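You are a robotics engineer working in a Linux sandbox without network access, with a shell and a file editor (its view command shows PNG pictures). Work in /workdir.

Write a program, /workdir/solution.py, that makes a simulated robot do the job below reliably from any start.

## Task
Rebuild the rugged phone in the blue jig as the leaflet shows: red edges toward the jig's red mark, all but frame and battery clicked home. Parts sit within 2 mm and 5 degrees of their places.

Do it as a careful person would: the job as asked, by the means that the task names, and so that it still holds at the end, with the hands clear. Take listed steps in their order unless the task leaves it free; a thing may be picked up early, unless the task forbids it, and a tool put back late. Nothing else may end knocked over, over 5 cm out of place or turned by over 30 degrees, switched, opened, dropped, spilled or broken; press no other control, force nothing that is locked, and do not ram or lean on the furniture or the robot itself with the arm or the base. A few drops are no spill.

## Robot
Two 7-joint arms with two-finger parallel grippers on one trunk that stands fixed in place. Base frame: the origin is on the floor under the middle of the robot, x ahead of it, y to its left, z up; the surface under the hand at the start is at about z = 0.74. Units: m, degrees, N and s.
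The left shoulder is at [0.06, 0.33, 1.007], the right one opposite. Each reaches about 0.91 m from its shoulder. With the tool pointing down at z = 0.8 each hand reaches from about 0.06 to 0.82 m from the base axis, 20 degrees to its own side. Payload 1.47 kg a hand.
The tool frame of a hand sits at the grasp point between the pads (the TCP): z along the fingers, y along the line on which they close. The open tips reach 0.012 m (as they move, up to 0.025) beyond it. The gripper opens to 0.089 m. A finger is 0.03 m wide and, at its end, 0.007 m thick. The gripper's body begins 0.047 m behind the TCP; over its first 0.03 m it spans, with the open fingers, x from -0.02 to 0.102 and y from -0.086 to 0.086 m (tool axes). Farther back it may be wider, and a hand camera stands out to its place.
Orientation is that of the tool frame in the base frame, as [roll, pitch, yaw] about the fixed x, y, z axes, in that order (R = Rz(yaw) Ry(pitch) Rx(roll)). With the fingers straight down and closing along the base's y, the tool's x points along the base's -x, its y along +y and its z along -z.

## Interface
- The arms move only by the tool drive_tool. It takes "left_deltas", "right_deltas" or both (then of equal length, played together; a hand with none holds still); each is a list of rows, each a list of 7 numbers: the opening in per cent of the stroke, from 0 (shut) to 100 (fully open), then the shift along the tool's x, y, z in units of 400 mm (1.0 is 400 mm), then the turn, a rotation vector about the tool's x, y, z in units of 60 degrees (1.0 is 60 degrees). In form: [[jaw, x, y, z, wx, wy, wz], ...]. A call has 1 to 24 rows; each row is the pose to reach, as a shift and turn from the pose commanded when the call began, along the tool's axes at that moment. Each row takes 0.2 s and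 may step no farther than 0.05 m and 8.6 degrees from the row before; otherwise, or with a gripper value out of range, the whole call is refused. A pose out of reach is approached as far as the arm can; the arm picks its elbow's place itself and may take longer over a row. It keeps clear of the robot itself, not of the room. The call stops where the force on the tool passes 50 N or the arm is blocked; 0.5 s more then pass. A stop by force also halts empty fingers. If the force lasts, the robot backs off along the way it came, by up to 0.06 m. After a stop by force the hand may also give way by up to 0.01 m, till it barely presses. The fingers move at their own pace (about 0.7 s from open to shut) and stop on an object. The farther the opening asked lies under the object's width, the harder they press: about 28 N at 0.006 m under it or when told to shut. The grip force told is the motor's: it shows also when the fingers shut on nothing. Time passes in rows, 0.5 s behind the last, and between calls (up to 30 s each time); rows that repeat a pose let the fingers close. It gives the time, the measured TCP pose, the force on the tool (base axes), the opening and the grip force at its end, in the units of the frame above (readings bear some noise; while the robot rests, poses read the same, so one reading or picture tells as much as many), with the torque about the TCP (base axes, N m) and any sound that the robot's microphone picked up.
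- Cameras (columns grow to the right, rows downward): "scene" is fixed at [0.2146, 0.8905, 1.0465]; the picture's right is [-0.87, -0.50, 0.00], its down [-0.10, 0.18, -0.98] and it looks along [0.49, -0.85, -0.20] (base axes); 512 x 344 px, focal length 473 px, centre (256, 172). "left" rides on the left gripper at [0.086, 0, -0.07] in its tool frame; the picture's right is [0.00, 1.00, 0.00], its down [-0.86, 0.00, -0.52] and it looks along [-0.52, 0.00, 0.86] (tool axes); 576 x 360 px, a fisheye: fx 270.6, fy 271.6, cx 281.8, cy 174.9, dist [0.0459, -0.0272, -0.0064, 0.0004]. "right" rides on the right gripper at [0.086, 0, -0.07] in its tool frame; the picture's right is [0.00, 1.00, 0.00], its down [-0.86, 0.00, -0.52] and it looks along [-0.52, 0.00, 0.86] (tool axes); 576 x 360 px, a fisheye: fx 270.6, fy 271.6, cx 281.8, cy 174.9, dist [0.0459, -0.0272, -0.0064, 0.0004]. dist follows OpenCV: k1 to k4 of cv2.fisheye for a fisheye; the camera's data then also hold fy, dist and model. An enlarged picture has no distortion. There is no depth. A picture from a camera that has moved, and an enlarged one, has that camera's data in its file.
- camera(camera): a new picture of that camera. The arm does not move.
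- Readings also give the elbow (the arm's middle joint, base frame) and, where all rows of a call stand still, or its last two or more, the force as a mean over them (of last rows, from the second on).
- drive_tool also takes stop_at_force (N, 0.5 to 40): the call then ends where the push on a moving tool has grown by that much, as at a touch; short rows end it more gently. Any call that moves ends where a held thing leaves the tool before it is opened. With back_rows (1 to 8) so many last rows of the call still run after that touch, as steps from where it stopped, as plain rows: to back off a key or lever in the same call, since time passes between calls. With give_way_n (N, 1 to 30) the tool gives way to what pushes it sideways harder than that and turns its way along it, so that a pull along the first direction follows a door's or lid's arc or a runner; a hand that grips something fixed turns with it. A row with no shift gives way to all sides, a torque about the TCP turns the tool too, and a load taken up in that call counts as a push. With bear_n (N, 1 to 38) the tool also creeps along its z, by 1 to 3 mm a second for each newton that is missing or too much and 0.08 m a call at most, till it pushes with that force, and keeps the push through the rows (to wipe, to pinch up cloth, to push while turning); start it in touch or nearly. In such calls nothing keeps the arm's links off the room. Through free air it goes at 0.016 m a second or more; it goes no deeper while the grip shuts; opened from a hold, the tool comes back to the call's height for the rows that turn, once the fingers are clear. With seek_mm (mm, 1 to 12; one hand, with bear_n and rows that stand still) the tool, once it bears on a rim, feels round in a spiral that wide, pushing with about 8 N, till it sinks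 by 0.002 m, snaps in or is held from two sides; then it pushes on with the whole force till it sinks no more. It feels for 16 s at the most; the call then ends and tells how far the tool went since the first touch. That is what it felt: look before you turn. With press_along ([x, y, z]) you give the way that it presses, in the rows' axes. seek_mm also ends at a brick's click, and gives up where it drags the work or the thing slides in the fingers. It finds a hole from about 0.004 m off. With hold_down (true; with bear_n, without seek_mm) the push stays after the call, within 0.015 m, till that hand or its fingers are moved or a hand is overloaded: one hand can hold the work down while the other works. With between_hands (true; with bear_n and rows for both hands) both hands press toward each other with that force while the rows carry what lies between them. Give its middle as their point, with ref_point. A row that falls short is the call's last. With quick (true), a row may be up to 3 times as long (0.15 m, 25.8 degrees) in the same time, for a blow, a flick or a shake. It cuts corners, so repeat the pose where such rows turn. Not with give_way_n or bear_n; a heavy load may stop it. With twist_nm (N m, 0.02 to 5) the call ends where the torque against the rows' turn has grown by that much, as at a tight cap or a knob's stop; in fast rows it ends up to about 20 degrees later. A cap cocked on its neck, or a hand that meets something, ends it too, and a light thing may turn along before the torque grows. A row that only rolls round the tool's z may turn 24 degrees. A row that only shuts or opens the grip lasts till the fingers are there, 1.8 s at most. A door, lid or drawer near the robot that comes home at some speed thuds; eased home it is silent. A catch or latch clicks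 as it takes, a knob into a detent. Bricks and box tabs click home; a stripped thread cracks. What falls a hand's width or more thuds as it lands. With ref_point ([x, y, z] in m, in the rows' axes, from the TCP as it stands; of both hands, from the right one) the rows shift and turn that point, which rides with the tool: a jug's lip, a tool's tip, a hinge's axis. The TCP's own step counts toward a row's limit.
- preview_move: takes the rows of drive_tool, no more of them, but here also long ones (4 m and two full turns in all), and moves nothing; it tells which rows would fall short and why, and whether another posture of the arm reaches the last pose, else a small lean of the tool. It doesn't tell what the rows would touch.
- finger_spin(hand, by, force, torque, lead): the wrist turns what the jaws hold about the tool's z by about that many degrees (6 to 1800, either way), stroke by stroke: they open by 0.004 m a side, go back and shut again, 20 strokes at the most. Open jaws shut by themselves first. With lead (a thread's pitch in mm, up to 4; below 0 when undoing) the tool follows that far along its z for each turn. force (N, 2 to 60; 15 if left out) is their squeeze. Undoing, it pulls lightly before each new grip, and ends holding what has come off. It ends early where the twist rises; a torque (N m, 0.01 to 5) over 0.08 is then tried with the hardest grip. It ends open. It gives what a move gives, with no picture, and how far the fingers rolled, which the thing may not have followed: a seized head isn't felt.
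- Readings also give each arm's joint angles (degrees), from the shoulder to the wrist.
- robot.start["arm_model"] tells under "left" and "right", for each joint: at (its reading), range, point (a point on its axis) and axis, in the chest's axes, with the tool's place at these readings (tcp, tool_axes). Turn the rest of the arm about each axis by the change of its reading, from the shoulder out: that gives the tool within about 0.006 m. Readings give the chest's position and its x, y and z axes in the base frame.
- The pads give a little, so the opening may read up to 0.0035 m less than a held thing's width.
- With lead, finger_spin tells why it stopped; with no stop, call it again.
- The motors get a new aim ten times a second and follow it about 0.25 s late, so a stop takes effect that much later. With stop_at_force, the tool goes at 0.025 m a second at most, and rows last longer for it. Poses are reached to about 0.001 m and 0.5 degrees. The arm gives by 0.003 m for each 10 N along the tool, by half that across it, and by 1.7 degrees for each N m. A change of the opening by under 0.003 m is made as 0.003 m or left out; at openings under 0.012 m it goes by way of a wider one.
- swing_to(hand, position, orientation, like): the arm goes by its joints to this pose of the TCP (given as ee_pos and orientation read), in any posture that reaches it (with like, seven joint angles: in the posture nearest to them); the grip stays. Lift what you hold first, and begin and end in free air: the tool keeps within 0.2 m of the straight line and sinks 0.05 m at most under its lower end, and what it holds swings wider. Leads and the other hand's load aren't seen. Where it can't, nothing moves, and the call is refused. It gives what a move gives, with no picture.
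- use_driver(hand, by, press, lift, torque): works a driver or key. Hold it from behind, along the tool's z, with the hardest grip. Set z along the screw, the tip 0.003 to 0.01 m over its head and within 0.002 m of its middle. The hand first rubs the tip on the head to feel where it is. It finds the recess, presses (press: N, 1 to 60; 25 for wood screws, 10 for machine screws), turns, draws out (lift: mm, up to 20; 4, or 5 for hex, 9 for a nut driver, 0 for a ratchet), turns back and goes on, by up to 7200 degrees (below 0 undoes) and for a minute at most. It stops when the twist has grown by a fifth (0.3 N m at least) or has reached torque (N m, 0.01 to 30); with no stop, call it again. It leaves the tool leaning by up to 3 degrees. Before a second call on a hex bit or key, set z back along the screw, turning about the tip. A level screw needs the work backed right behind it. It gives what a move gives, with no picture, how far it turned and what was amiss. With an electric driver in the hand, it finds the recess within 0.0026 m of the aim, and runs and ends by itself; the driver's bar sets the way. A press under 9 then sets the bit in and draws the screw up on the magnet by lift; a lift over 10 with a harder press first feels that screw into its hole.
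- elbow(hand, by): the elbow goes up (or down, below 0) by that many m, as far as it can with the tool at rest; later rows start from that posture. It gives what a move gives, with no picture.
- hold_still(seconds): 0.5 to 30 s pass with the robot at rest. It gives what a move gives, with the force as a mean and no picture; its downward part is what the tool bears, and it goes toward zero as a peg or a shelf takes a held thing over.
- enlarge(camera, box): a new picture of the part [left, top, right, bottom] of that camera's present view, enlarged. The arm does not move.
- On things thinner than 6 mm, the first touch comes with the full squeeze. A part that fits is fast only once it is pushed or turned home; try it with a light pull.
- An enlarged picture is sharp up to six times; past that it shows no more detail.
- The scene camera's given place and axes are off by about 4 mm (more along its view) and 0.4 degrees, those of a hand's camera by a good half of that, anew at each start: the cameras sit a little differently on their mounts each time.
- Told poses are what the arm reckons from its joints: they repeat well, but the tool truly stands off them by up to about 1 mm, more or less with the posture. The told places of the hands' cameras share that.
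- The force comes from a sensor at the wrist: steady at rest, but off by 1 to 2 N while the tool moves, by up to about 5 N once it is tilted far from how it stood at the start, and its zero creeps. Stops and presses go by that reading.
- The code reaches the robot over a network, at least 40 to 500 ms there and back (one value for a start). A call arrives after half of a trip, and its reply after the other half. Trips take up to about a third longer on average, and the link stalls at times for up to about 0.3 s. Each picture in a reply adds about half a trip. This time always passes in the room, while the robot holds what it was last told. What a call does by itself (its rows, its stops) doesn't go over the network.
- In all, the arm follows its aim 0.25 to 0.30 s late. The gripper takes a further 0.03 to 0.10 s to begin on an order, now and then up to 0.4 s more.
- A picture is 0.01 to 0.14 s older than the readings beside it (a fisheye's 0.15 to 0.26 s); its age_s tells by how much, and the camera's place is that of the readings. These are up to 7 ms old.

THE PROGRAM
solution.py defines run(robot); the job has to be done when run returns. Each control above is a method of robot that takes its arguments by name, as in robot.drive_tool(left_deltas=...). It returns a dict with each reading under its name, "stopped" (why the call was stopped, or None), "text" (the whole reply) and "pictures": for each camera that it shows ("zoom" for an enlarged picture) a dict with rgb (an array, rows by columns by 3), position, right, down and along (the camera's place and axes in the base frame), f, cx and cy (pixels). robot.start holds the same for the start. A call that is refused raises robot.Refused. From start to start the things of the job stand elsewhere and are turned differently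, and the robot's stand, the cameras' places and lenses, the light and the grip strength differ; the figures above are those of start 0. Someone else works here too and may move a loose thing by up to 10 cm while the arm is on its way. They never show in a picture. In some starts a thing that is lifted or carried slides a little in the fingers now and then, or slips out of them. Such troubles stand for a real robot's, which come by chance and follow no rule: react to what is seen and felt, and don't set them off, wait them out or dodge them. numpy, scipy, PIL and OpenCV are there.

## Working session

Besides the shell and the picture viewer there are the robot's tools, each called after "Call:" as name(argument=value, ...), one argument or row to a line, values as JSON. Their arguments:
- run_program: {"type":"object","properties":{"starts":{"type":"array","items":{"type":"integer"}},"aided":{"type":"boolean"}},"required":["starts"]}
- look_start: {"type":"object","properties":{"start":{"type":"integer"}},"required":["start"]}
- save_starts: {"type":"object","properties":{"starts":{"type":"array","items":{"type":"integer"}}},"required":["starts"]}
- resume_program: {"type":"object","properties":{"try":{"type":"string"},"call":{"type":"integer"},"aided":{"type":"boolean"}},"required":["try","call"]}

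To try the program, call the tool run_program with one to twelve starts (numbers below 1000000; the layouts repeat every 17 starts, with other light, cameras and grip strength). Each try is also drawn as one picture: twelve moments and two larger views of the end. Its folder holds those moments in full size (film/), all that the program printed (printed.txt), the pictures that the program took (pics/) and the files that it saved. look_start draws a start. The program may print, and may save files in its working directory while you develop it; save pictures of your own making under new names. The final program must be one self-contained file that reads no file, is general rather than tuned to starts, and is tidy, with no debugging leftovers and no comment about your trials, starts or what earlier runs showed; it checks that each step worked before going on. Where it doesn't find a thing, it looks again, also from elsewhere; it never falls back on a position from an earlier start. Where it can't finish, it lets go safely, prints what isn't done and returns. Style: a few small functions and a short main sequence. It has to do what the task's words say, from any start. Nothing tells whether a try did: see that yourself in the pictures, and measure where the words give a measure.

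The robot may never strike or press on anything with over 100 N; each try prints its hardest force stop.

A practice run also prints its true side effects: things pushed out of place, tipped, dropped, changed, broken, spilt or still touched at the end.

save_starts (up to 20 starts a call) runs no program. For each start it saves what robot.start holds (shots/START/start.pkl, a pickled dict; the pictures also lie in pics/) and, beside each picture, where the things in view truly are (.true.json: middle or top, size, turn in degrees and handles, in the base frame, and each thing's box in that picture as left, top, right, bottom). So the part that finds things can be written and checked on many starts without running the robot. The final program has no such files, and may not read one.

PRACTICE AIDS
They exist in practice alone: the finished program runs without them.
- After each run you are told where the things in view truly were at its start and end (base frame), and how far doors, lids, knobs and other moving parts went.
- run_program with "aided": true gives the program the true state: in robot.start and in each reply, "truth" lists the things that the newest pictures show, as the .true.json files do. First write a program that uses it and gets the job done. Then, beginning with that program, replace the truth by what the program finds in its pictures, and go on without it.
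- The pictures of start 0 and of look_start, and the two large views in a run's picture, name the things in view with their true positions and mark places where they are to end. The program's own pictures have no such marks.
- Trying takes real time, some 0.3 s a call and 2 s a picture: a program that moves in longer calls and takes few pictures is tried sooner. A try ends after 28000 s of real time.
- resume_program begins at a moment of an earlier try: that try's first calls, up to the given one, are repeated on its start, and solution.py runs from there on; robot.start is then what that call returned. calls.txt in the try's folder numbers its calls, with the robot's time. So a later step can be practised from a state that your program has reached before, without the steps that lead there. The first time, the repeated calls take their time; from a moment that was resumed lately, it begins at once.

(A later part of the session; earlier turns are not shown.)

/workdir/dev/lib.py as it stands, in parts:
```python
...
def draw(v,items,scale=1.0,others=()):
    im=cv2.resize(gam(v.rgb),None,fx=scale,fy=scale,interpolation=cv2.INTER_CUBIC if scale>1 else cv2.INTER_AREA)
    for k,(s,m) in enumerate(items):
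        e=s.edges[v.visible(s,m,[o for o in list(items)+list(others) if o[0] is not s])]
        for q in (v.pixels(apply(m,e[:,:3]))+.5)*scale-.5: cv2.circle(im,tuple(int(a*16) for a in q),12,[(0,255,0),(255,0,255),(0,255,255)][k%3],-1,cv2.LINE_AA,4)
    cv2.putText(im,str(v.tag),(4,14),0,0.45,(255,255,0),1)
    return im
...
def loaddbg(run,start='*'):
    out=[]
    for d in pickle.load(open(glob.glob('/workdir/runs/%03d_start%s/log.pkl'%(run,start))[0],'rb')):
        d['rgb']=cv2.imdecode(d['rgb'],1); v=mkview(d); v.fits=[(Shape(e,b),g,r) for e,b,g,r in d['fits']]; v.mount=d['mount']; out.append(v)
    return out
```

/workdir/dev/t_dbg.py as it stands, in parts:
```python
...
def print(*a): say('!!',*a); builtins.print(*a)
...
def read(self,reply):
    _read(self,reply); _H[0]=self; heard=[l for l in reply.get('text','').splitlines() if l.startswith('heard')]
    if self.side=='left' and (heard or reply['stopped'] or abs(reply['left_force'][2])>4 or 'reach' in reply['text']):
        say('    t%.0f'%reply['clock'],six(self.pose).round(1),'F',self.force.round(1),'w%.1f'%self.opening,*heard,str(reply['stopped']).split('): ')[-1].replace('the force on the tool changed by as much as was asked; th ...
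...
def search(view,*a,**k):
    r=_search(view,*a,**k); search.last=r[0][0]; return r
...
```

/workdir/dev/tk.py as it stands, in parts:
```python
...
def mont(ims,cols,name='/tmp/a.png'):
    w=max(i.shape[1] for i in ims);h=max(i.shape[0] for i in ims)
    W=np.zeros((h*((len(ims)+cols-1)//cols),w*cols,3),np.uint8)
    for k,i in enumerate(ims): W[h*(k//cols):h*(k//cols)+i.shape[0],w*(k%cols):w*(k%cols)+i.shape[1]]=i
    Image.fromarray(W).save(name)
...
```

Call:
run_program(
  starts=[13,3,7,16,0,10],
  aided=true,
)

```text
start 13: the program ran to its end; ended at 642 s after 316 calls; force stops 1, the hardest at 50 N; side effects: none; picture: runs/036_start13/film.png
truly, at the start (base frame, m): screen frame middle [0.636, 0.182, 0.744], turned -93.0 degrees; thick battery middle [0.616, 0.034, 0.755], turned -89.0 degrees; logic board middle [0.441, 0.03, 0.753], turned -89.0 degrees; charging board middle [0.526, 0.032, 0.753], turned -89.0 degrees; main camera middle [0.491, 0.395, 0.754], turned -83.0 degrees; wide camera middle [0.497, 0.344, 0.754], turned -83.0 degrees; earpiece middle [0.546, 0.403, 0.754], turned -83.0 degrees; large shield middle [0.553, 0.351, 0.753], turned -83.0 degrees; small shield middle [0.602, 0.41, 0.753], turned -83.0 degrees; loudspeaker middle [0.609, 0.358, 0.754], turned -83.0 degrees; vibration motor middle [0.657, 0.417, 0.754], turned -83.0 degrees; back shell middle [0.732, 0.2, 0.747], turned -92.0 degrees; lens cover middle [0.664, 0.365, 0.753], turned -83.0 degrees; finger sensor middle [0.713, 0.424, 0.753], turned -83.0 degrees; card hatch middle [0.72, 0.372, 0.753], turned -83.0 degrees; microscope head middle [0.564, -0.085, 0.8], turned -90.0 degrees
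truly, at the end (base frame, m): screen frame middle [0.525, 0.21, 0.756], turned 90.0 degrees; thick battery middle [0.616, 0.034, 0.755], turned -89.0 degrees; logic board middle [0.525, 0.166, 0.761], turned 90.0 degrees; charging board middle [0.533, 0.225, 0.76], turned 120.0 degrees; main camera middle [0.491, 0.395, 0.754], turned -83.0 degrees; wide camera middle [0.497, 0.344, 0.754], turned -83.0 degrees; earpiece middle [0.546, 0.403, 0.754], turned -83.0 degrees; large shield middle [0.553, 0.351, 0.753], turned -83.0 degrees; small shield middle [0.602, 0.41, 0.753], turned -83.0 degrees; loudspeaker middle [0.609, 0.358, 0.754], turned -83.0 degrees; vibration motor middle [0.657, 0.417, 0.754], turned -83.0 degrees; back shell middle [0.732, 0.2, 0.747], turned -92.0 degrees; lens cover middle [0.664, 0.365, 0.753], turned -83.0 degrees; finger sensor middle [0.713, 0.424, 0.753], turned -83.0 degrees; card hatch middle [0.72, 0.372, 0.753], turned -83.0 degrees; screw pot middle [0.506, 0.497, 0.752], turned -90.0 degrees
charging board: it was not gripped
charging board: the fingers met something
charging board: it was not gripped
charging board: the fingers met something
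charging board: it was not gripped
Stopped: the charging board could not be fitted. Not fitted: charging board, wide camera, earpiece, main camera, large shield, small shield, vibration motor, loudspeaker, thick battery, back shell, lens cover, finger sensor, card hatch.

start 3: the program ran to its end; ended at 613 s after 295 calls; force stops 0; side effects: none; picture: runs/036_start3/film.png
truly, at the start (base frame, m): screen frame middle [0.628, 0.201, 0.744], turned -92.0 degrees; thick battery middle [0.692, 0.048, 0.755], turned -83.0 degrees; logic board middle [0.518, 0.028, 0.753], turned -83.0 degrees; charging board middle [0.603, 0.038, 0.753], turned -83.0 degrees; main camera middle [0.484, 0.419, 0.754], turned -96.0 degrees; wide camera middle [0.479, 0.367, 0.754], turned -96.0 degrees; earpiece middle [0.54, 0.413, 0.754], turned -96.0 degrees; large shield middle [0.535, 0.362, 0.753], turned -96.0 degrees; small shield middle [0.596, 0.407, 0.753], turned -96.0 degrees; loudspeaker middle [0.59, 0.356, 0.754], turned -96.0 degrees; vibration motor middle [0.652, 0.401, 0.754], turned -96.0 degrees; back shell middle [0.721, 0.193, 0.747], turned -81.0 degrees; lens cover middle [0.646, 0.35, 0.753], turned -96.0 degrees; finger sensor middle [0.707, 0.396, 0.753], turned -96.0 degrees; card hatch middle [0.702, 0.344, 0.753], turned -96.0 degrees; microscope head middle [0.564, -0.085, 0.8], turned -90.0 degrees
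truly, at the end (base frame, m): screen frame middle [0.525, 0.21, 0.756], turned -90.0 degrees; thick battery middle [0.692, 0.048, 0.755], turned -83.0 degrees; logic board middle [0.525, 0.254, 0.761], turned -90.0 degrees; charging board middle [0.566, 0.103, 0.742], turned -66.0 degrees; main camera middle [0.484, 0.419, 0.754], turned -96.0 degrees; wide camera middle [0.479, 0.367, 0.754], turned -96.0 degrees; earpiece middle [0.54, 0.413, 0.754], turned -96.0 degrees; large shield middle [0.535, 0.362, 0.753], turned -96.0 degrees; small shield middle [0.596, 0.407, 0.753], turned -96.0 degrees; loudspeaker middle [0.59, 0.356, 0.754], turned -96.0 degrees; back shell middle [0.721, 0.193, 0.747], turned -81.0 degrees; lens cover middle [0.646, 0.35, 0.753], turned -96.0 degrees; finger sensor middle [0.707, 0.396, 0.753], turned -96.0 degrees; card hatch middle [0.702, 0.344, 0.753], turned -96.0 degrees; screw pot middle [0.506, 0.497, 0.752], turned -90.0 degrees; eyepiece middle [0.34, -0.274, 0.765], turned -90.0 degrees
charging board: it was not gripped
charging board: it was not gripped
charging board: the fingers met something
charging board: the fingers met something
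charging board: it was not gripped
Stopped: the charging board could not be fitted. Not fitted: charging board, wide camera, earpiece, main camera, large shield, small shield, vibration motor, loudspeaker, thick battery, back shell, lens cover, finger sensor, card hatch.

start 7: the program ran to its end; ended at 1126 s after 658 calls; force stops 1, the hardest at 50 N; side effects: none; picture: runs/036_start7/film.png
truly, at the start (base frame, m): screen frame middle [0.646, 0.206, 0.744], turned 87.0 degrees; thick battery middle [0.709, 0.039, 0.755], turned -91.0 degrees; logic board middle [0.534, 0.041, 0.753], turned -91.0 degrees; charging board middle [0.619, 0.04, 0.753], turned -91.0 degrees; main camera middle [0.502, 0.411, 0.754], turned -91.0 degrees; wide camera middle [0.501, 0.359, 0.754], turned -91.0 degrees; earpiece middle [0.558, 0.41, 0.754], turned -91.0 degrees; large shield middle [0.557, 0.358, 0.753], turned -91.0 degrees; small shield middle [0.614, 0.409, 0.753], turned -91.0 degrees; loudspeaker middle [0.613, 0.357, 0.754], turned -91.0 degrees; vibration motor middle [0.67, 0.407, 0.754], turned -91.0 degrees; back shell middle [0.728, 0.213, 0.747], turned -91.0 degrees; lens cover middle [0.669, 0.356, 0.753], turned -91.0 degrees; finger sensor middle [0.726, 0.406, 0.753], turned -91.0 degrees; card hatch middle [0.725, 0.354, 0.753], turned -91.0 degrees; microscope head middle [0.564, -0.085, 0.8], turned -90.0 degrees
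truly, at the end (base frame, m): screen frame middle [0.525, 0.209, 0.756], turned -90.0 degrees; thick battery middle [0.709, 0.039, 0.755], turned -91.0 degrees; logic board middle [0.525, 0.253, 0.761], turned -90.0 degrees; charging board middle [0.525, 0.154, 0.761], turned -90.0 degrees; main camera middle [0.514, 0.327, 0.745], turned 88.0 degrees; wide camera middle [0.522, 0.266, 0.765], turned -90.0 degrees; earpiece middle [0.508, 0.266, 0.765], turned -90.0 degrees; large shield middle [0.557, 0.358, 0.753], turned -91.0 degrees; small shield middle [0.614, 0.409, 0.753], turned -91.0 degrees; loudspeaker middle [0.613, 0.357, 0.754], turned -91.0 degrees; vibration motor middle [0.67, 0.407, 0.754], turned -91.0 degrees; back shell middle [0.728, 0.213, 0.747], turned -91.0 degrees; lens cover middle [0.669, 0.356, 0.753], turned -91.0 degrees; finger sensor middle [0.726, 0.406, 0.753], turned -91.0 degrees; card hatch middle [0.725, 0.354, 0.753], turned -91.0 degrees; screw pot middle [0.506, 0.497, 0.752], turned -90.0 degrees
charging board: it did not go home
main camera: it was not found
main camera: it was not found
main camera: it was not found
main camera: it was not found
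main camera: it was not found
Stopped: the main camera could not be fitted. Not fitted: main camera, large shield, small shield, vibration motor, loudspeaker, thick battery, back shell, lens cover, finger sensor, card hatch.

start 16: the program ran to its end; ended at 1645 s after 786 calls; force stops 0; side effects: none; picture: runs/036_start16/film.png
truly, at the start (base frame, m): screen frame middle [0.388, 0.239, 0.744], turned 96.0 degrees; thick battery middle [0.631, 0.069, 0.755], turned -90.0 degrees; logic board middle [0.456, 0.069, 0.753], turned -90.0 degrees; charging board middle [0.541, 0.069, 0.753], turned -90.0 degrees; main camera middle [0.503, 0.469, 0.754], turned -92.0 degrees; wide camera middle [0.502, 0.417, 0.754], turned -92.0 degrees; earpiece middle [0.559, 0.467, 0.754], turned -92.0 degrees; large shield middle [0.558, 0.415, 0.753], turned -92.0 degrees; small shield middle [0.615, 0.465, 0.753], turned -92.0 degrees; loudspeaker middle [0.614, 0.413, 0.754], turned -92.0 degrees; back shell middle [0.691, 0.222, 0.747], turned -5.0 degrees; lens cover middle [0.67, 0.412, 0.753], turned -92.0 degrees; card hatch middle [0.726, 0.41, 0.753], turned -92.0 degrees; microscope head middle [0.564, -0.035, 0.8], turned -90.0 degrees; screw pot middle [0.506, 0.547, 0.752], turned -90.0 degrees; pot lid middle [0.475, 0.6, 0.744], turned -90.0 degrees
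truly, at the end (base frame, m): screen frame middle [0.525, 0.259, 0.756], turned -90.0 degrees; thick battery middle [0.524, 0.249, 0.762], turned -90.0 degrees; logic board middle [0.525, 0.303, 0.761], turned -90.0 degrees; charging board middle [0.525, 0.204, 0.761], turned -90.0 degrees; main camera middle [0.539, 0.316, 0.765], turned -90.0 degrees; wide camera middle [0.522, 0.316, 0.765], turned 1.0 degrees; earpiece middle [0.508, 0.316, 0.765], turned -90.0 degrees; large shield middle [0.536, 0.291, 0.764], turned -90.0 degrees; small shield middle [0.51, 0.291, 0.764], turned -90.0 degrees; loudspeaker middle [0.536, 0.204, 0.765], turned 90.0 degrees; back shell middle [0.525, 0.259, 0.765], turned -90.0 degrees; lens cover middle [0.577, 0.343, 0.75], turned -90.0 degrees; card hatch middle [0.726, 0.41, 0.753], turned -92.0 degrees; eyepiece middle [0.34, -0.284, 0.765], turned -90.0 degrees; eyepiece middle [0.34, -0.224, 0.765], turned -90.0 degrees; screw pot middle [0.506, 0.547, 0.752], turned -90.0 degrees
lens cover: it is not where it was seen
lens cover: it is not where it was seen
lens cover: it is not where it was seen
lens cover: it is not where it was seen
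lens cover: it is not where it was seen
Stopped: the lens cover could not be fitted. Not fitted: lens cover, finger sensor, card hatch.

start 0: the program ran to its end; ended at 403 s after 201 calls; force stops 0; side effects: none; picture: runs/036_start0/film.png
truly, at the start (base frame, m): screen frame middle [0.678, 0.17, 0.744], turned -92.0 degrees; thick battery middle [0.71, 0.03, 0.755], turned -89.0 degrees; logic board middle [0.535, 0.027, 0.753], turned -89.0 degrees; charging board middle [0.62, 0.028, 0.753], turned -89.0 degrees; main camera middle [0.56, 0.428, 0.754], turned -97.0 degrees; wide camera middle [0.554, 0.376, 0.754], turned -97.0 degrees; earpiece middle [0.615, 0.421, 0.754], turned -97.0 degrees; large shield middle [0.609, 0.369, 0.753], turned -97.0 degrees; small shield middle [0.671, 0.414, 0.753], turned -97.0 degrees; loudspeaker middle [0.665, 0.363, 0.754], turned -97.0 degrees; vibration motor middle [0.727, 0.407, 0.754], turned -97.0 degrees; back shell middle [0.779, 0.19, 0.747], turned -95.0 degrees; lens cover middle [0.72, 0.356, 0.753], turned -97.0 degrees; finger sensor middle [0.782, 0.401, 0.753], turned -97.0 degrees; card hatch middle [0.776, 0.349, 0.753], turned -97.0 degrees; stage clip middle [0.374, -0.17, 0.759], turned 180.0 degrees
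truly, at the end (base frame, m): screen frame middle [0.71, 0.209, 0.744], turned -89.0 degrees; thick battery middle [0.71, 0.03, 0.755], turned -89.0 degrees; logic board middle [0.535, 0.027, 0.753], turned -89.0 degrees; charging board middle [0.62, 0.028, 0.753], turned -89.0 degrees; main camera middle [0.56, 0.428, 0.754], turned -97.0 degrees; wide camera middle [0.554, 0.376, 0.754], turned -97.0 degrees; earpiece middle [0.615, 0.421, 0.754], turned -97.0 degrees; large shield middle [0.609, 0.369, 0.753], turned -97.0 degrees; small shield middle [0.671, 0.414, 0.753], turned -97.0 degrees; loudspeaker middle [0.665, 0.363, 0.754], turned -97.0 degrees; vibration motor middle [0.727, 0.407, 0.754], turned -97.0 degrees; back shell middle [0.784, 0.189, 0.747], turned -95.0 degrees; lens cover middle [0.72, 0.356, 0.753], turned -97.0 degrees; finger sensor middle [0.782, 0.401, 0.753], turned -97.0 degrees; card hatch middle [0.776, 0.349, 0.753], turned -97.0 degrees; eyepiece middle [0.39, -0.274, 0.765], turned -90.0 degrees
screen frame: it is not where it was seen
screen frame: the fingers met something
screen frame: the fingers met something
screen frame: the fingers met something
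screen frame: the fingers met something
Stopped: the screen frame could not be fitted. Not fitted: screen frame, logic board, charging board, wide camera, earpiece, main camera, large shield, small shield, vibration motor, loudspeaker, thick battery, back shell, lens cover, finger sensor, card hatch.

start 10: the program ran to its end; ended at 1005 s after 587 calls; force stops 0; side effects: none; picture: runs/036_start10/film.png
truly, at the start (base frame, m): screen frame middle [0.689, 0.241, 0.744], turned -85.0 degrees; thick battery middle [0.708, 0.096, 0.755], turned -91.0 degrees; logic board middle [0.533, 0.099, 0.753], turned -91.0 degrees; charging board middle [0.618, 0.098, 0.753], turned -91.0 degrees; main camera middle [0.561, 0.487, 0.754], turned -90.0 degrees; wide camera middle [0.561, 0.435, 0.754], turned -90.0 degrees; earpiece middle [0.617, 0.487, 0.754], turned -90.0 degrees; large shield middle [0.617, 0.435, 0.753], turned -90.0 degrees; small shield middle [0.673, 0.487, 0.753], turned -90.0 degrees; loudspeaker middle [0.673, 0.435, 0.754], turned -90.0 degrees; back shell middle [0.778, 0.296, 0.747], turned 91.0 degrees; lens cover middle [0.729, 0.436, 0.753], turned -90.0 degrees; finger sensor middle [0.785, 0.488, 0.753], turned -90.0 degrees; card hatch middle [0.785, 0.436, 0.753], turned -90.0 degrees; microscope head middle [0.614, -0.035, 0.8], turned -90.0 degrees; screw pot middle [0.556, 0.547, 0.752], turned -90.0 degrees
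truly, at the end (base frame, m): screen frame middle [0.575, 0.26, 0.756], turned -90.0 degrees; thick battery middle [0.708, 0.096, 0.755], turned -91.0 degrees; logic board middle [0.575, 0.304, 0.761], turned -90.0 degrees; charging board middle [0.575, 0.205, 0.761], turned -90.0 degrees; main camera middle [0.601, 0.389, 0.743], turned -57.0 degrees; wide camera middle [0.572, 0.317, 0.765], turned -90.0 degrees; earpiece middle [0.558, 0.317, 0.765], turned -90.0 degrees; large shield middle [0.617, 0.435, 0.753], turned -90.0 degrees; small shield middle [0.673, 0.487, 0.753], turned -90.0 degrees; loudspeaker middle [0.673, 0.435, 0.754], turned -90.0 degrees; back shell middle [0.778, 0.296, 0.747], turned 91.0 degrees; lens cover middle [0.729, 0.436, 0.753], turned -90.0 degrees; finger sensor middle [0.785, 0.488, 0.753], turned -90.0 degrees; card hatch middle [0.785, 0.436, 0.753], turned -90.0 degrees; eyepiece middle [0.39, -0.284, 0.765], turned -90.0 degrees; pillar cap middle [0.305, -0.27, 0.748], turned -90.0 degrees
main camera: it was not found
main camera: it was not found
main camera: it was not found
main camera: it was not found
main camera: it was not found
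Stopped: the main camera could not be fitted. Not fitted: main camera, large shield, small shield, vibration motor, loudspeaker, thick battery, back shell, lens cover, finger sensor, card hatch.
```

```bash
cd /workdir/dev; head -8 ../runs/036_start13/dbg.txt | cut -c1-150; grep -h "limit" ../runs/036_*/dbg.txt | cut -c1-130; for s in 13 3 7 16 0 10; do echo "== $s"; python - <<E
import re
for sec in open('/workdir/runs/036_start$s/dbg.txt').read().split('\n== ')[1:]:
    m=re.search(r'DROP \[(.*)\]',sec)
    if m:
        rest=sec[m.end():]; print('%-16s'%' '.join(sec.split()[1:3]),[round(float(x)) for x in m.group(1).split()[:4]],re.findall(r'rec #(\d+) ([-\d.]+)',rest)[:3],len(re.findall('\n!!',rest))-1)
E
done
```

```text
  rec all 
  rec all 0.61 [525. 210. 751. -90.]
  rec #16 0.77 [524. 210. 751. -90.]
 feel_height jig t69 J [ -1. -11.  16. 137. -12.  24.  25.]
    t85 [524.8 115.9 782.1 -89.3   0.2  -0.2] F [-0.1 -0.1  0.1] w0.0 touch
  z 753.00
  heights {False: np.float64(753.0)}
  fit [524.9  209.92 751.   -90.12   0.02  -0.  ] 0.72 [-0.9   1.4  -0.18  0.34 -0.22  0.4 ]
    t539 [527.  225.  787.2 -58.6   0.1   0.3] F [-0.2  0.2  0.8] w0.0 the force on the tool passed its limit at 50 N (the reading
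    t546 [526.2 158.  789.8  90.6  -0.   -1.5] F [-3.8  5.2 39.1] w0.0 the force on the tool passed its limit at 50 N (the reading
== 13
screen frame     [5, 20, -1, 31] [('23', '0.42'), ('40', '0.71')] 0
charging board   [-55, 0, 5, 0] [('55', '0.24'), ('72', '0.62'), ('73', '0.65')] 6
== 3
logic board      [8, 1, 5, 1] [('28', '0.13'), ('45', '0.59')] 0
charging board   [-55, 1, 5, 0] [('52', '-0.12'), ('69', '0.66'), ('70', '0.66')] 6
== 7
screen frame     [-2, -52, -8, -79] [('23', '0.29'), ('40', '0.82')] 0
logic board      [24, -1, 5, 0] [('50', '0.13'), ('67', '0.58')] 0
charging board   [-51, -1, 5, 0] [('82', '0.65')] 0
main camera      [80, -8, 4, 0] [('103', '0.23'), ('120', '0.32'), ('121', '0.28')] 6
== 16
screen frame     [-6, 48, -8, 66] [('23', '0.34'), ('40', '0.72')] 0
wide camera      [97, 11, -8, 0] [('63', '0.10'), ('80', '0.69')] 0
loudspeaker t1052 [-33, -20, 5, 0] [('117', '0.22'), ('134', '0.74')] 0
thick battery    [-167, -91, -8, 0] [('141', '0.86')] 0
lens cover       [57, -5, 19, 0] [('153', '0.07'), ('170', '0.60'), ('172', '0.62')] 6
== 0
screen frame     [-7, -16, -1, 0] [('23', '-0.18'), ('40', '0.81'), ('42', '0.38')] 6
== 10
screen frame     [-11, -67, -8, 3] [('23', '0.29'), ('40', '0.83')] 0
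charging board   [-106, -20, -8, -1] [('52', '0.04'), ('69', '0.68')] 0
main camera      [58, -14, 9, 0] [('88', '0.22'), ('105', '0.28'), ('106', '0.16')] 6
```

```bash
cd /workdir/dev; cat > aft.py <<'E'
# first overhead look after each drop
from lib import *
import re,sys
run=int(sys.argv[1]); ims=[]
for s in sys.argv[2:]:
    V=loaddbg(run,s)
    for sec in open('/workdir/runs/%03d_start%s/dbg.txt'%(run,s)).read().split('\n== ')[1:]:
        m=re.search(r'DROP \[(.*)\]',sec)
        if m:
            v=V[int(re.search(r'rec #(\d+)',sec[m.end():]).group(1))]; v.tag='%s: %s'%(s,v.tag); ims.append(draw(v,[],0.38))
mont(ims,6)
E
python aft.py 36 13 3 7 16 0 10
```

```text
(no output)
```

View /tmp/a.png

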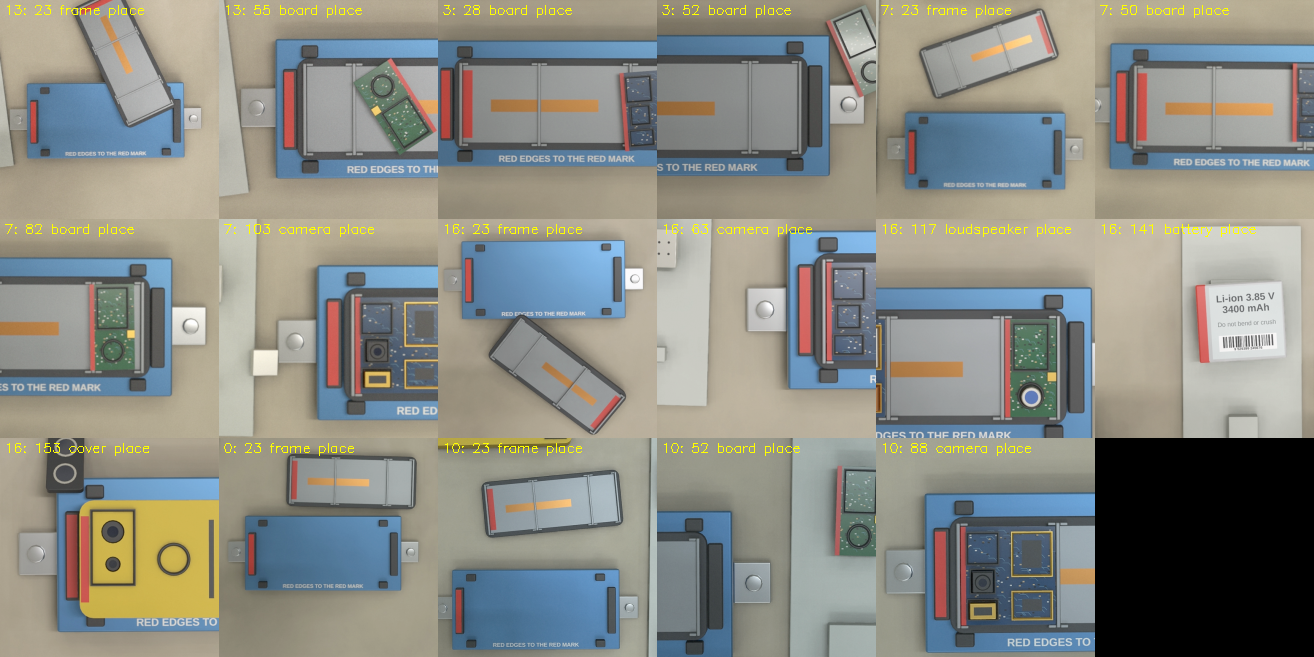

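```bash
cd /workdir/dev; wc -l src/*; cat mk.sh; cat src/a_geom.py src/b_shapes.py src/b_table.py
```

```text
   49 src/a_geom.py
   99 src/b_shapes.py
   48 src/b_table.py
  181 src/c_view.py
  122 src/d_hand.py
  131 src/e_find.py
  197 src/f_work.py
  827 total
#!/bin/bash
cd /workdir/dev; (for f in src/*.py; do cat $f; done; [ -n "$1" ] && for f in "$@"; do cat $f; done) > ../solution.py; python -m pyflakes ../solution.py 2>/dev/null | head; python -c "import ast;ast.parse(open('/workdir/solution.py').read())"
"""Rebuilds the rugged phone with the left hand. Lengths are in mm, angles in degrees.

Every part has a model of its edges. The model is searched for in the hand camera's pictures, the part is
gripped, lined up with its seat while it is in the hand, set down, and pressed until it is heard to snap.
A thing's own axes: x toward its red edge, z up from its underside.
The hand's axes: x toward its camera, y along the closing line, z up along the fingers.
"""
from dataclasses import dataclass, replace

import cv2
import numpy as np
from scipy.spatial.transform import Rotation

inv = np.linalg.inv
UP = np.array([0.0, 0.0, 1.0])
TABLE = 740.0


class Trouble(Exception):
    """A step did not work out."""


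# ---------------------------------------------------------------- geometry

def pose(place=(0, 0, 0), yaw=0.0, lean=0.0, roll=0.0):
    """A 4x4 pose; a positive lean raises the x axis."""
    m = np.eye(4)
    m[:3, :3] = Rotation.from_euler("ZYX", [yaw, -lean, roll], degrees=True).as_matrix()
    m[:3, 3] = place
    return m


def angles(m):
    """Yaw, lean and roll of a pose."""
    return Rotation.from_matrix(m[:3, :3]).as_euler("ZYX", degrees=True) * [1, -1, 1]


def apply(m, points):
    return np.asarray(points) @ m[:3, :3].T + m[:3, 3]


def shifted(m, by):
    return pose(by) @ m


def wrap(angle, period=360.0):
    return (angle + period / 2) % period - period / 2


# ---------------------------------------------------------------- models of the parts

@dataclass
class Shape:
    """Edge samples (place, outward normal, and whether only seen from that side) and solid boxes."""
    edges: np.ndarray
    boxes: np.ndarray

    def __add__(self, other):
        return Shape(np.vstack([self.edges, other.edges]), np.vstack([self.boxes, other.boxes]))

    def at(self, place):
        return Shape(self.edges + np.r_[place, 0, 0, 0, 0], self.boxes + np.asarray(place))


NOTHING = Shape(np.zeros((0, 7)), np.zeros((0, 2, 3)))


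def mark(x, y, length, width, z, corner=0.0, facing=0):
    """A flat outline; a circle if the corner radius is half the length."""
    step = np.clip(max(length, width) / 40, 0.5, 2.0)
    if 2 * corner >= length == width:
        turn = np.linspace(0, 2 * np.pi, max(8, int(np.pi * length / step)), endpoint=False)
        normals = np.c_[np.cos(turn), np.sin(turn)]
        points = normals * length / 2
    else:
        points, normals = [], []
        for normal, out, side in (((1, 0), length, width), ((0, 1), width, length)):
            reach = max(0.0, side / 2 - corner - 0.6)
            for along in np.linspace(-reach, reach, int(2 * reach / step) + 1):
                for sign in (1, -1):
                    normals.append(sign * np.array(normal))
                    points.append(normals[-1] * out / 2 + along * np.array(normal[::-1]))
    zero = np.zeros(len(points))
    return Shape(np.c_[np.add(points, (x, y)), zero + z, normals, zero, zero + facing], NOTHING.boxes)


def solid(x, y, length, width, low, high):
    box = [[x - length / 2, y - width / 2, low], [x + length / 2, y + width / 2, high]]
    return Shape(NOTHING.edges, np.array([box], float))


def block(x, y, length, width, low, high, corner=0.0, bevel=0.0):
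    """A block or a cylinder: its top edge (of a bevelled one only the outline) and the foot that faces the camera."""
    inset = 0.6 * corner + bevel + 0.2
    return (mark(x, y, length - bevel, width - bevel, high - bevel / 2, corner, facing=-1 if bevel else 0)
            + mark(x, y, length - bevel, width - bevel, low + bevel / 2, corner, facing=1)
            + solid(x, y, length - inset, width - inset, low, high - bevel - 0.1))


def socket(x, y, length, width, z, is_round=False):
    """The low rim that takes a part of this size."""
    corner = length if is_round else 0
    shape = (mark(x, y, length + 3.15, width + 3.15, z + 1.5, corner)
             + mark(x, y, length + 3.15, width + 3.15, z, corner, facing=1)
             + mark(x, y, length + 0.7, width + 0.7, z, corner, facing=-1))
    for sign in () if is_round else (1, -1):
        shape += solid(x + sign * (length / 2 + 0.9), y, 1.0, width + 2.8, z, z + 1.3)
        shape += solid(x, y + sign * (width / 2 + 0.9), length + 2.8, 1.0, z, z + 1.3)
    return shape


def disc(x, y, diameter, z):
    return mark(x, y, diameter, diameter, z, diameter)


def several(shapes):
    return sum(shapes, NOTHING)


def shield(width):
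    return block(0, 0, 18, width, 0, 4.2) + several(disc(x, y, 1.2, 4.2) for x in (-5, 0, 5) for y in (-3, 3))


def camera_module(side, lens):
    return block(0, 0, side + 0.1, side + 0.1, 0, 5.8) + disc(0, 0, side - 2, 6) + disc(0, 0, side - 3.1, 6.8) + disc(0, 0, lens, 6.8)


JIG = (block(0, 0, 176.4, 83.7, -12.7, 0, 1, 0.6) + mark(79.5, 0, 5.8, 44.2, 4.8)
       + several(block(x, 0, 9.2, 48.2, 0, 4.5, 1, 0.6) for x in (-79.3, 79.3))
       + several(block(x, y, 10.4, 7.8, 0, 4.1, 1, 0.6) for x in (-67.3, 67.3) for y in (-34.3, 34.3)))
FRAME = (block(0, 0, 148.3, 60.6, 0.4, 5.5, 7, 0.6) + mark(0, 0, 136.5, 50.3, 6) + mark(66, 0, 8.2, 44, 6)
         + mark(14.8, 1, 70, 8, 6) + several(solid(x, 0, 2.6, 54, 6, 9) for x in (-69.4, -40.5, 18.5, 69.4)))
LOGIC = (block(0, 0, 48.3, 50.2, 2, 3.2) + mark(22.75, 0, 2.8, 50.2, 3.2) + mark(-12, -11, 10, 14, 3.2) + mark(-12, 15, 10, 6, 3.2)
         + socket(13, -14, 14, 14, 3.2) + socket(13, 2.6, 10, 10, 3.2) + socket(13, 17, 13, 8, 3.2)
         + socket(-12, -11, 18, 20, 3.2) + socket(-12, 15, 18, 12, 3.2))
CHARGER = (block(0, 0, 26.3, 50.2, 2, 3.2) + mark(11.75, 0, 2.8, 50.2, 3.2) + block(-10.8, 4.3, 4.5, 4.5, 3.2, 4.4)
           + socket(0, -11, 16, 22, 3.2) + socket(0, 14, 10, 10, 3.2, True))
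BATTERY = block(0, 0, 56.2, 50.3, 0, 9, 1, 0.6) + mark(25.1, 0, 6.2, 49.7, 9, 1)
SHELL = (block(0, 0, 148, 60.1, 0, 13.2, 7) + mark(71.2, 0, 4.6, 44, 13.2) + disc(57, 2.6, 7.5, 13.2) + disc(57, -14, 11.6, 13.2)
         + several(mark(6 * i - 23.4, 0, 2.5, 40, 13.2) for i in range(6))
         + several(mark(-46, y, 14, 11, 13.2) for y in (-7.5, 7.5))
         + socket(-46, 0, 24, 34, 13.2) + socket(57, -6, 20, 36, 13.2) + socket(26, 0, 13, 13, 13.2, True))
EARPIECE = block(0, 0, 13, 8, 0, 5.8) + mark(0, 0, 9, 4, 5.8)
SPEAKER = block(0, 0, 16, 22.1, 0, 6.2, 0.5) + mark(0, 0, 11.2, 16.2, 6.2, 2)
MOTOR = block(0, 0, 10, 10, 0, 5.2, 5, 0.4) + disc(0, 0, 6.8, 5.2)
LENS_COVER = block(0, 0, 20.1, 36.1, 0, 4.1, 2) + several(disc(0, y, d, 4.1) for y in (-8.3, 8.3) for d in (10, 12.5))
SENSOR = block(0, 0, 13.1, 13.1, 0, 4.5, 7, 0.4) + disc(0, 0, 6.4, 4.5)
HATCH = block(0, 0, 24.1, 34.1, 0, 4, 2) + several(mark(x, 0, 1.7, 24.1, 4) for x in (-6, 0, 6))


@dataclass
class Part:
    """A thing to find; all but the jig also have a seat in the jig's axes and a way to be gripped."""
    name: str
    shape: Shape
    size: tuple           # along x, y and z
    tint: tuple           # brightness, redness and blueness of its middle against the table's
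    period: float         # the turn after which it looks the same
    seat: tuple = (0, 0, 0)
    grip: float = 2.0     # height of the fingertips over its underside
    turn: float = 0.0     # the hand's heading against its x axis
    clicks: bool = True
    at: np.ndarray = None

    @property
    def radius(self):
        return np.hypot(*self.size[:2]) / 2

    @property
    def rest(self):
        """How far over its seat it lies before it is pressed."""
        return 1.2 * self.clicks


ROUND = 1e-6


def parts():
    """The phone's parts in the leaflet's order."""
    return [
        Part("screen frame", FRAME, (148, 60, 6), (-5, 0, 2), 360, (0, 0, 0), 1, clicks=False),
        Part("logic board", LOGIC, (48, 50, 4.7), (-37, -11, 15), 360, (44, 0, 6.2), -0.7),
        Part("charging board", CHARGER, (26, 50, 4.7), (-27, -15, -2), 360, (-55, 0, 6.2), -0.7),
        Part("wide camera", camera_module(10, 4.3), (10, 10, 6), (-56, -4, 10), 90, (57, 2.6, 9.65), 1.2),
        Part("earpiece", EARPIECE, (13, 8, 5.8), (-37, 2, -7), 180, (57, 17, 9.55), 1.4, -90),
        Part("main camera", camera_module(14, 6), (14, 14, 6), (-52, -5, 10), 90, (57, -14, 9.65), 1.2, -90),
        Part("large shield", shield(20), (18, 20, 4.2), (10, -2, 4), 180, (32, -11, 9.6), 0.5),
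        Part("small shield", shield(12), (18, 12, 4.2), (-16, 23, -23), 180, (32, 15, 9.6), 0.5),
        Part("vibration motor", MOTOR, (10, 10, 5.1), (-9, -13, 25), ROUND, (-55, 14, 9.7), 1),
        Part("loudspeaker", SPEAKER, (16, 22, 6.2), (14, -2, 5), 180, (-55, -11, 9.9), 1.6, -90),
        Part("thick battery", BATTERY, (56, 50, 9), (14, -4, 8), 360, (-11, 0, 5.85), 3.8, clicks=False),
        Part("back shell", SHELL, (148, 60, 13.2), (-20, 4, -37), 360, (0, 0, 5.95), 5),
        Part("lens cover", LENS_COVER, (20, 36, 4.1), (-33, -4, 8), 180, (57, -6, 19.65), 0.4),
        Part("finger sensor", SENSOR, (13, 13, 4.5), (-29, -34, 7), ROUND, (26, 0, 19.35), 0.6),
        Part("card hatch", HATCH, (24, 34, 4), (-32, -4, 10), 180, (-46, 0, 19.65), 0.3),
    ]
```

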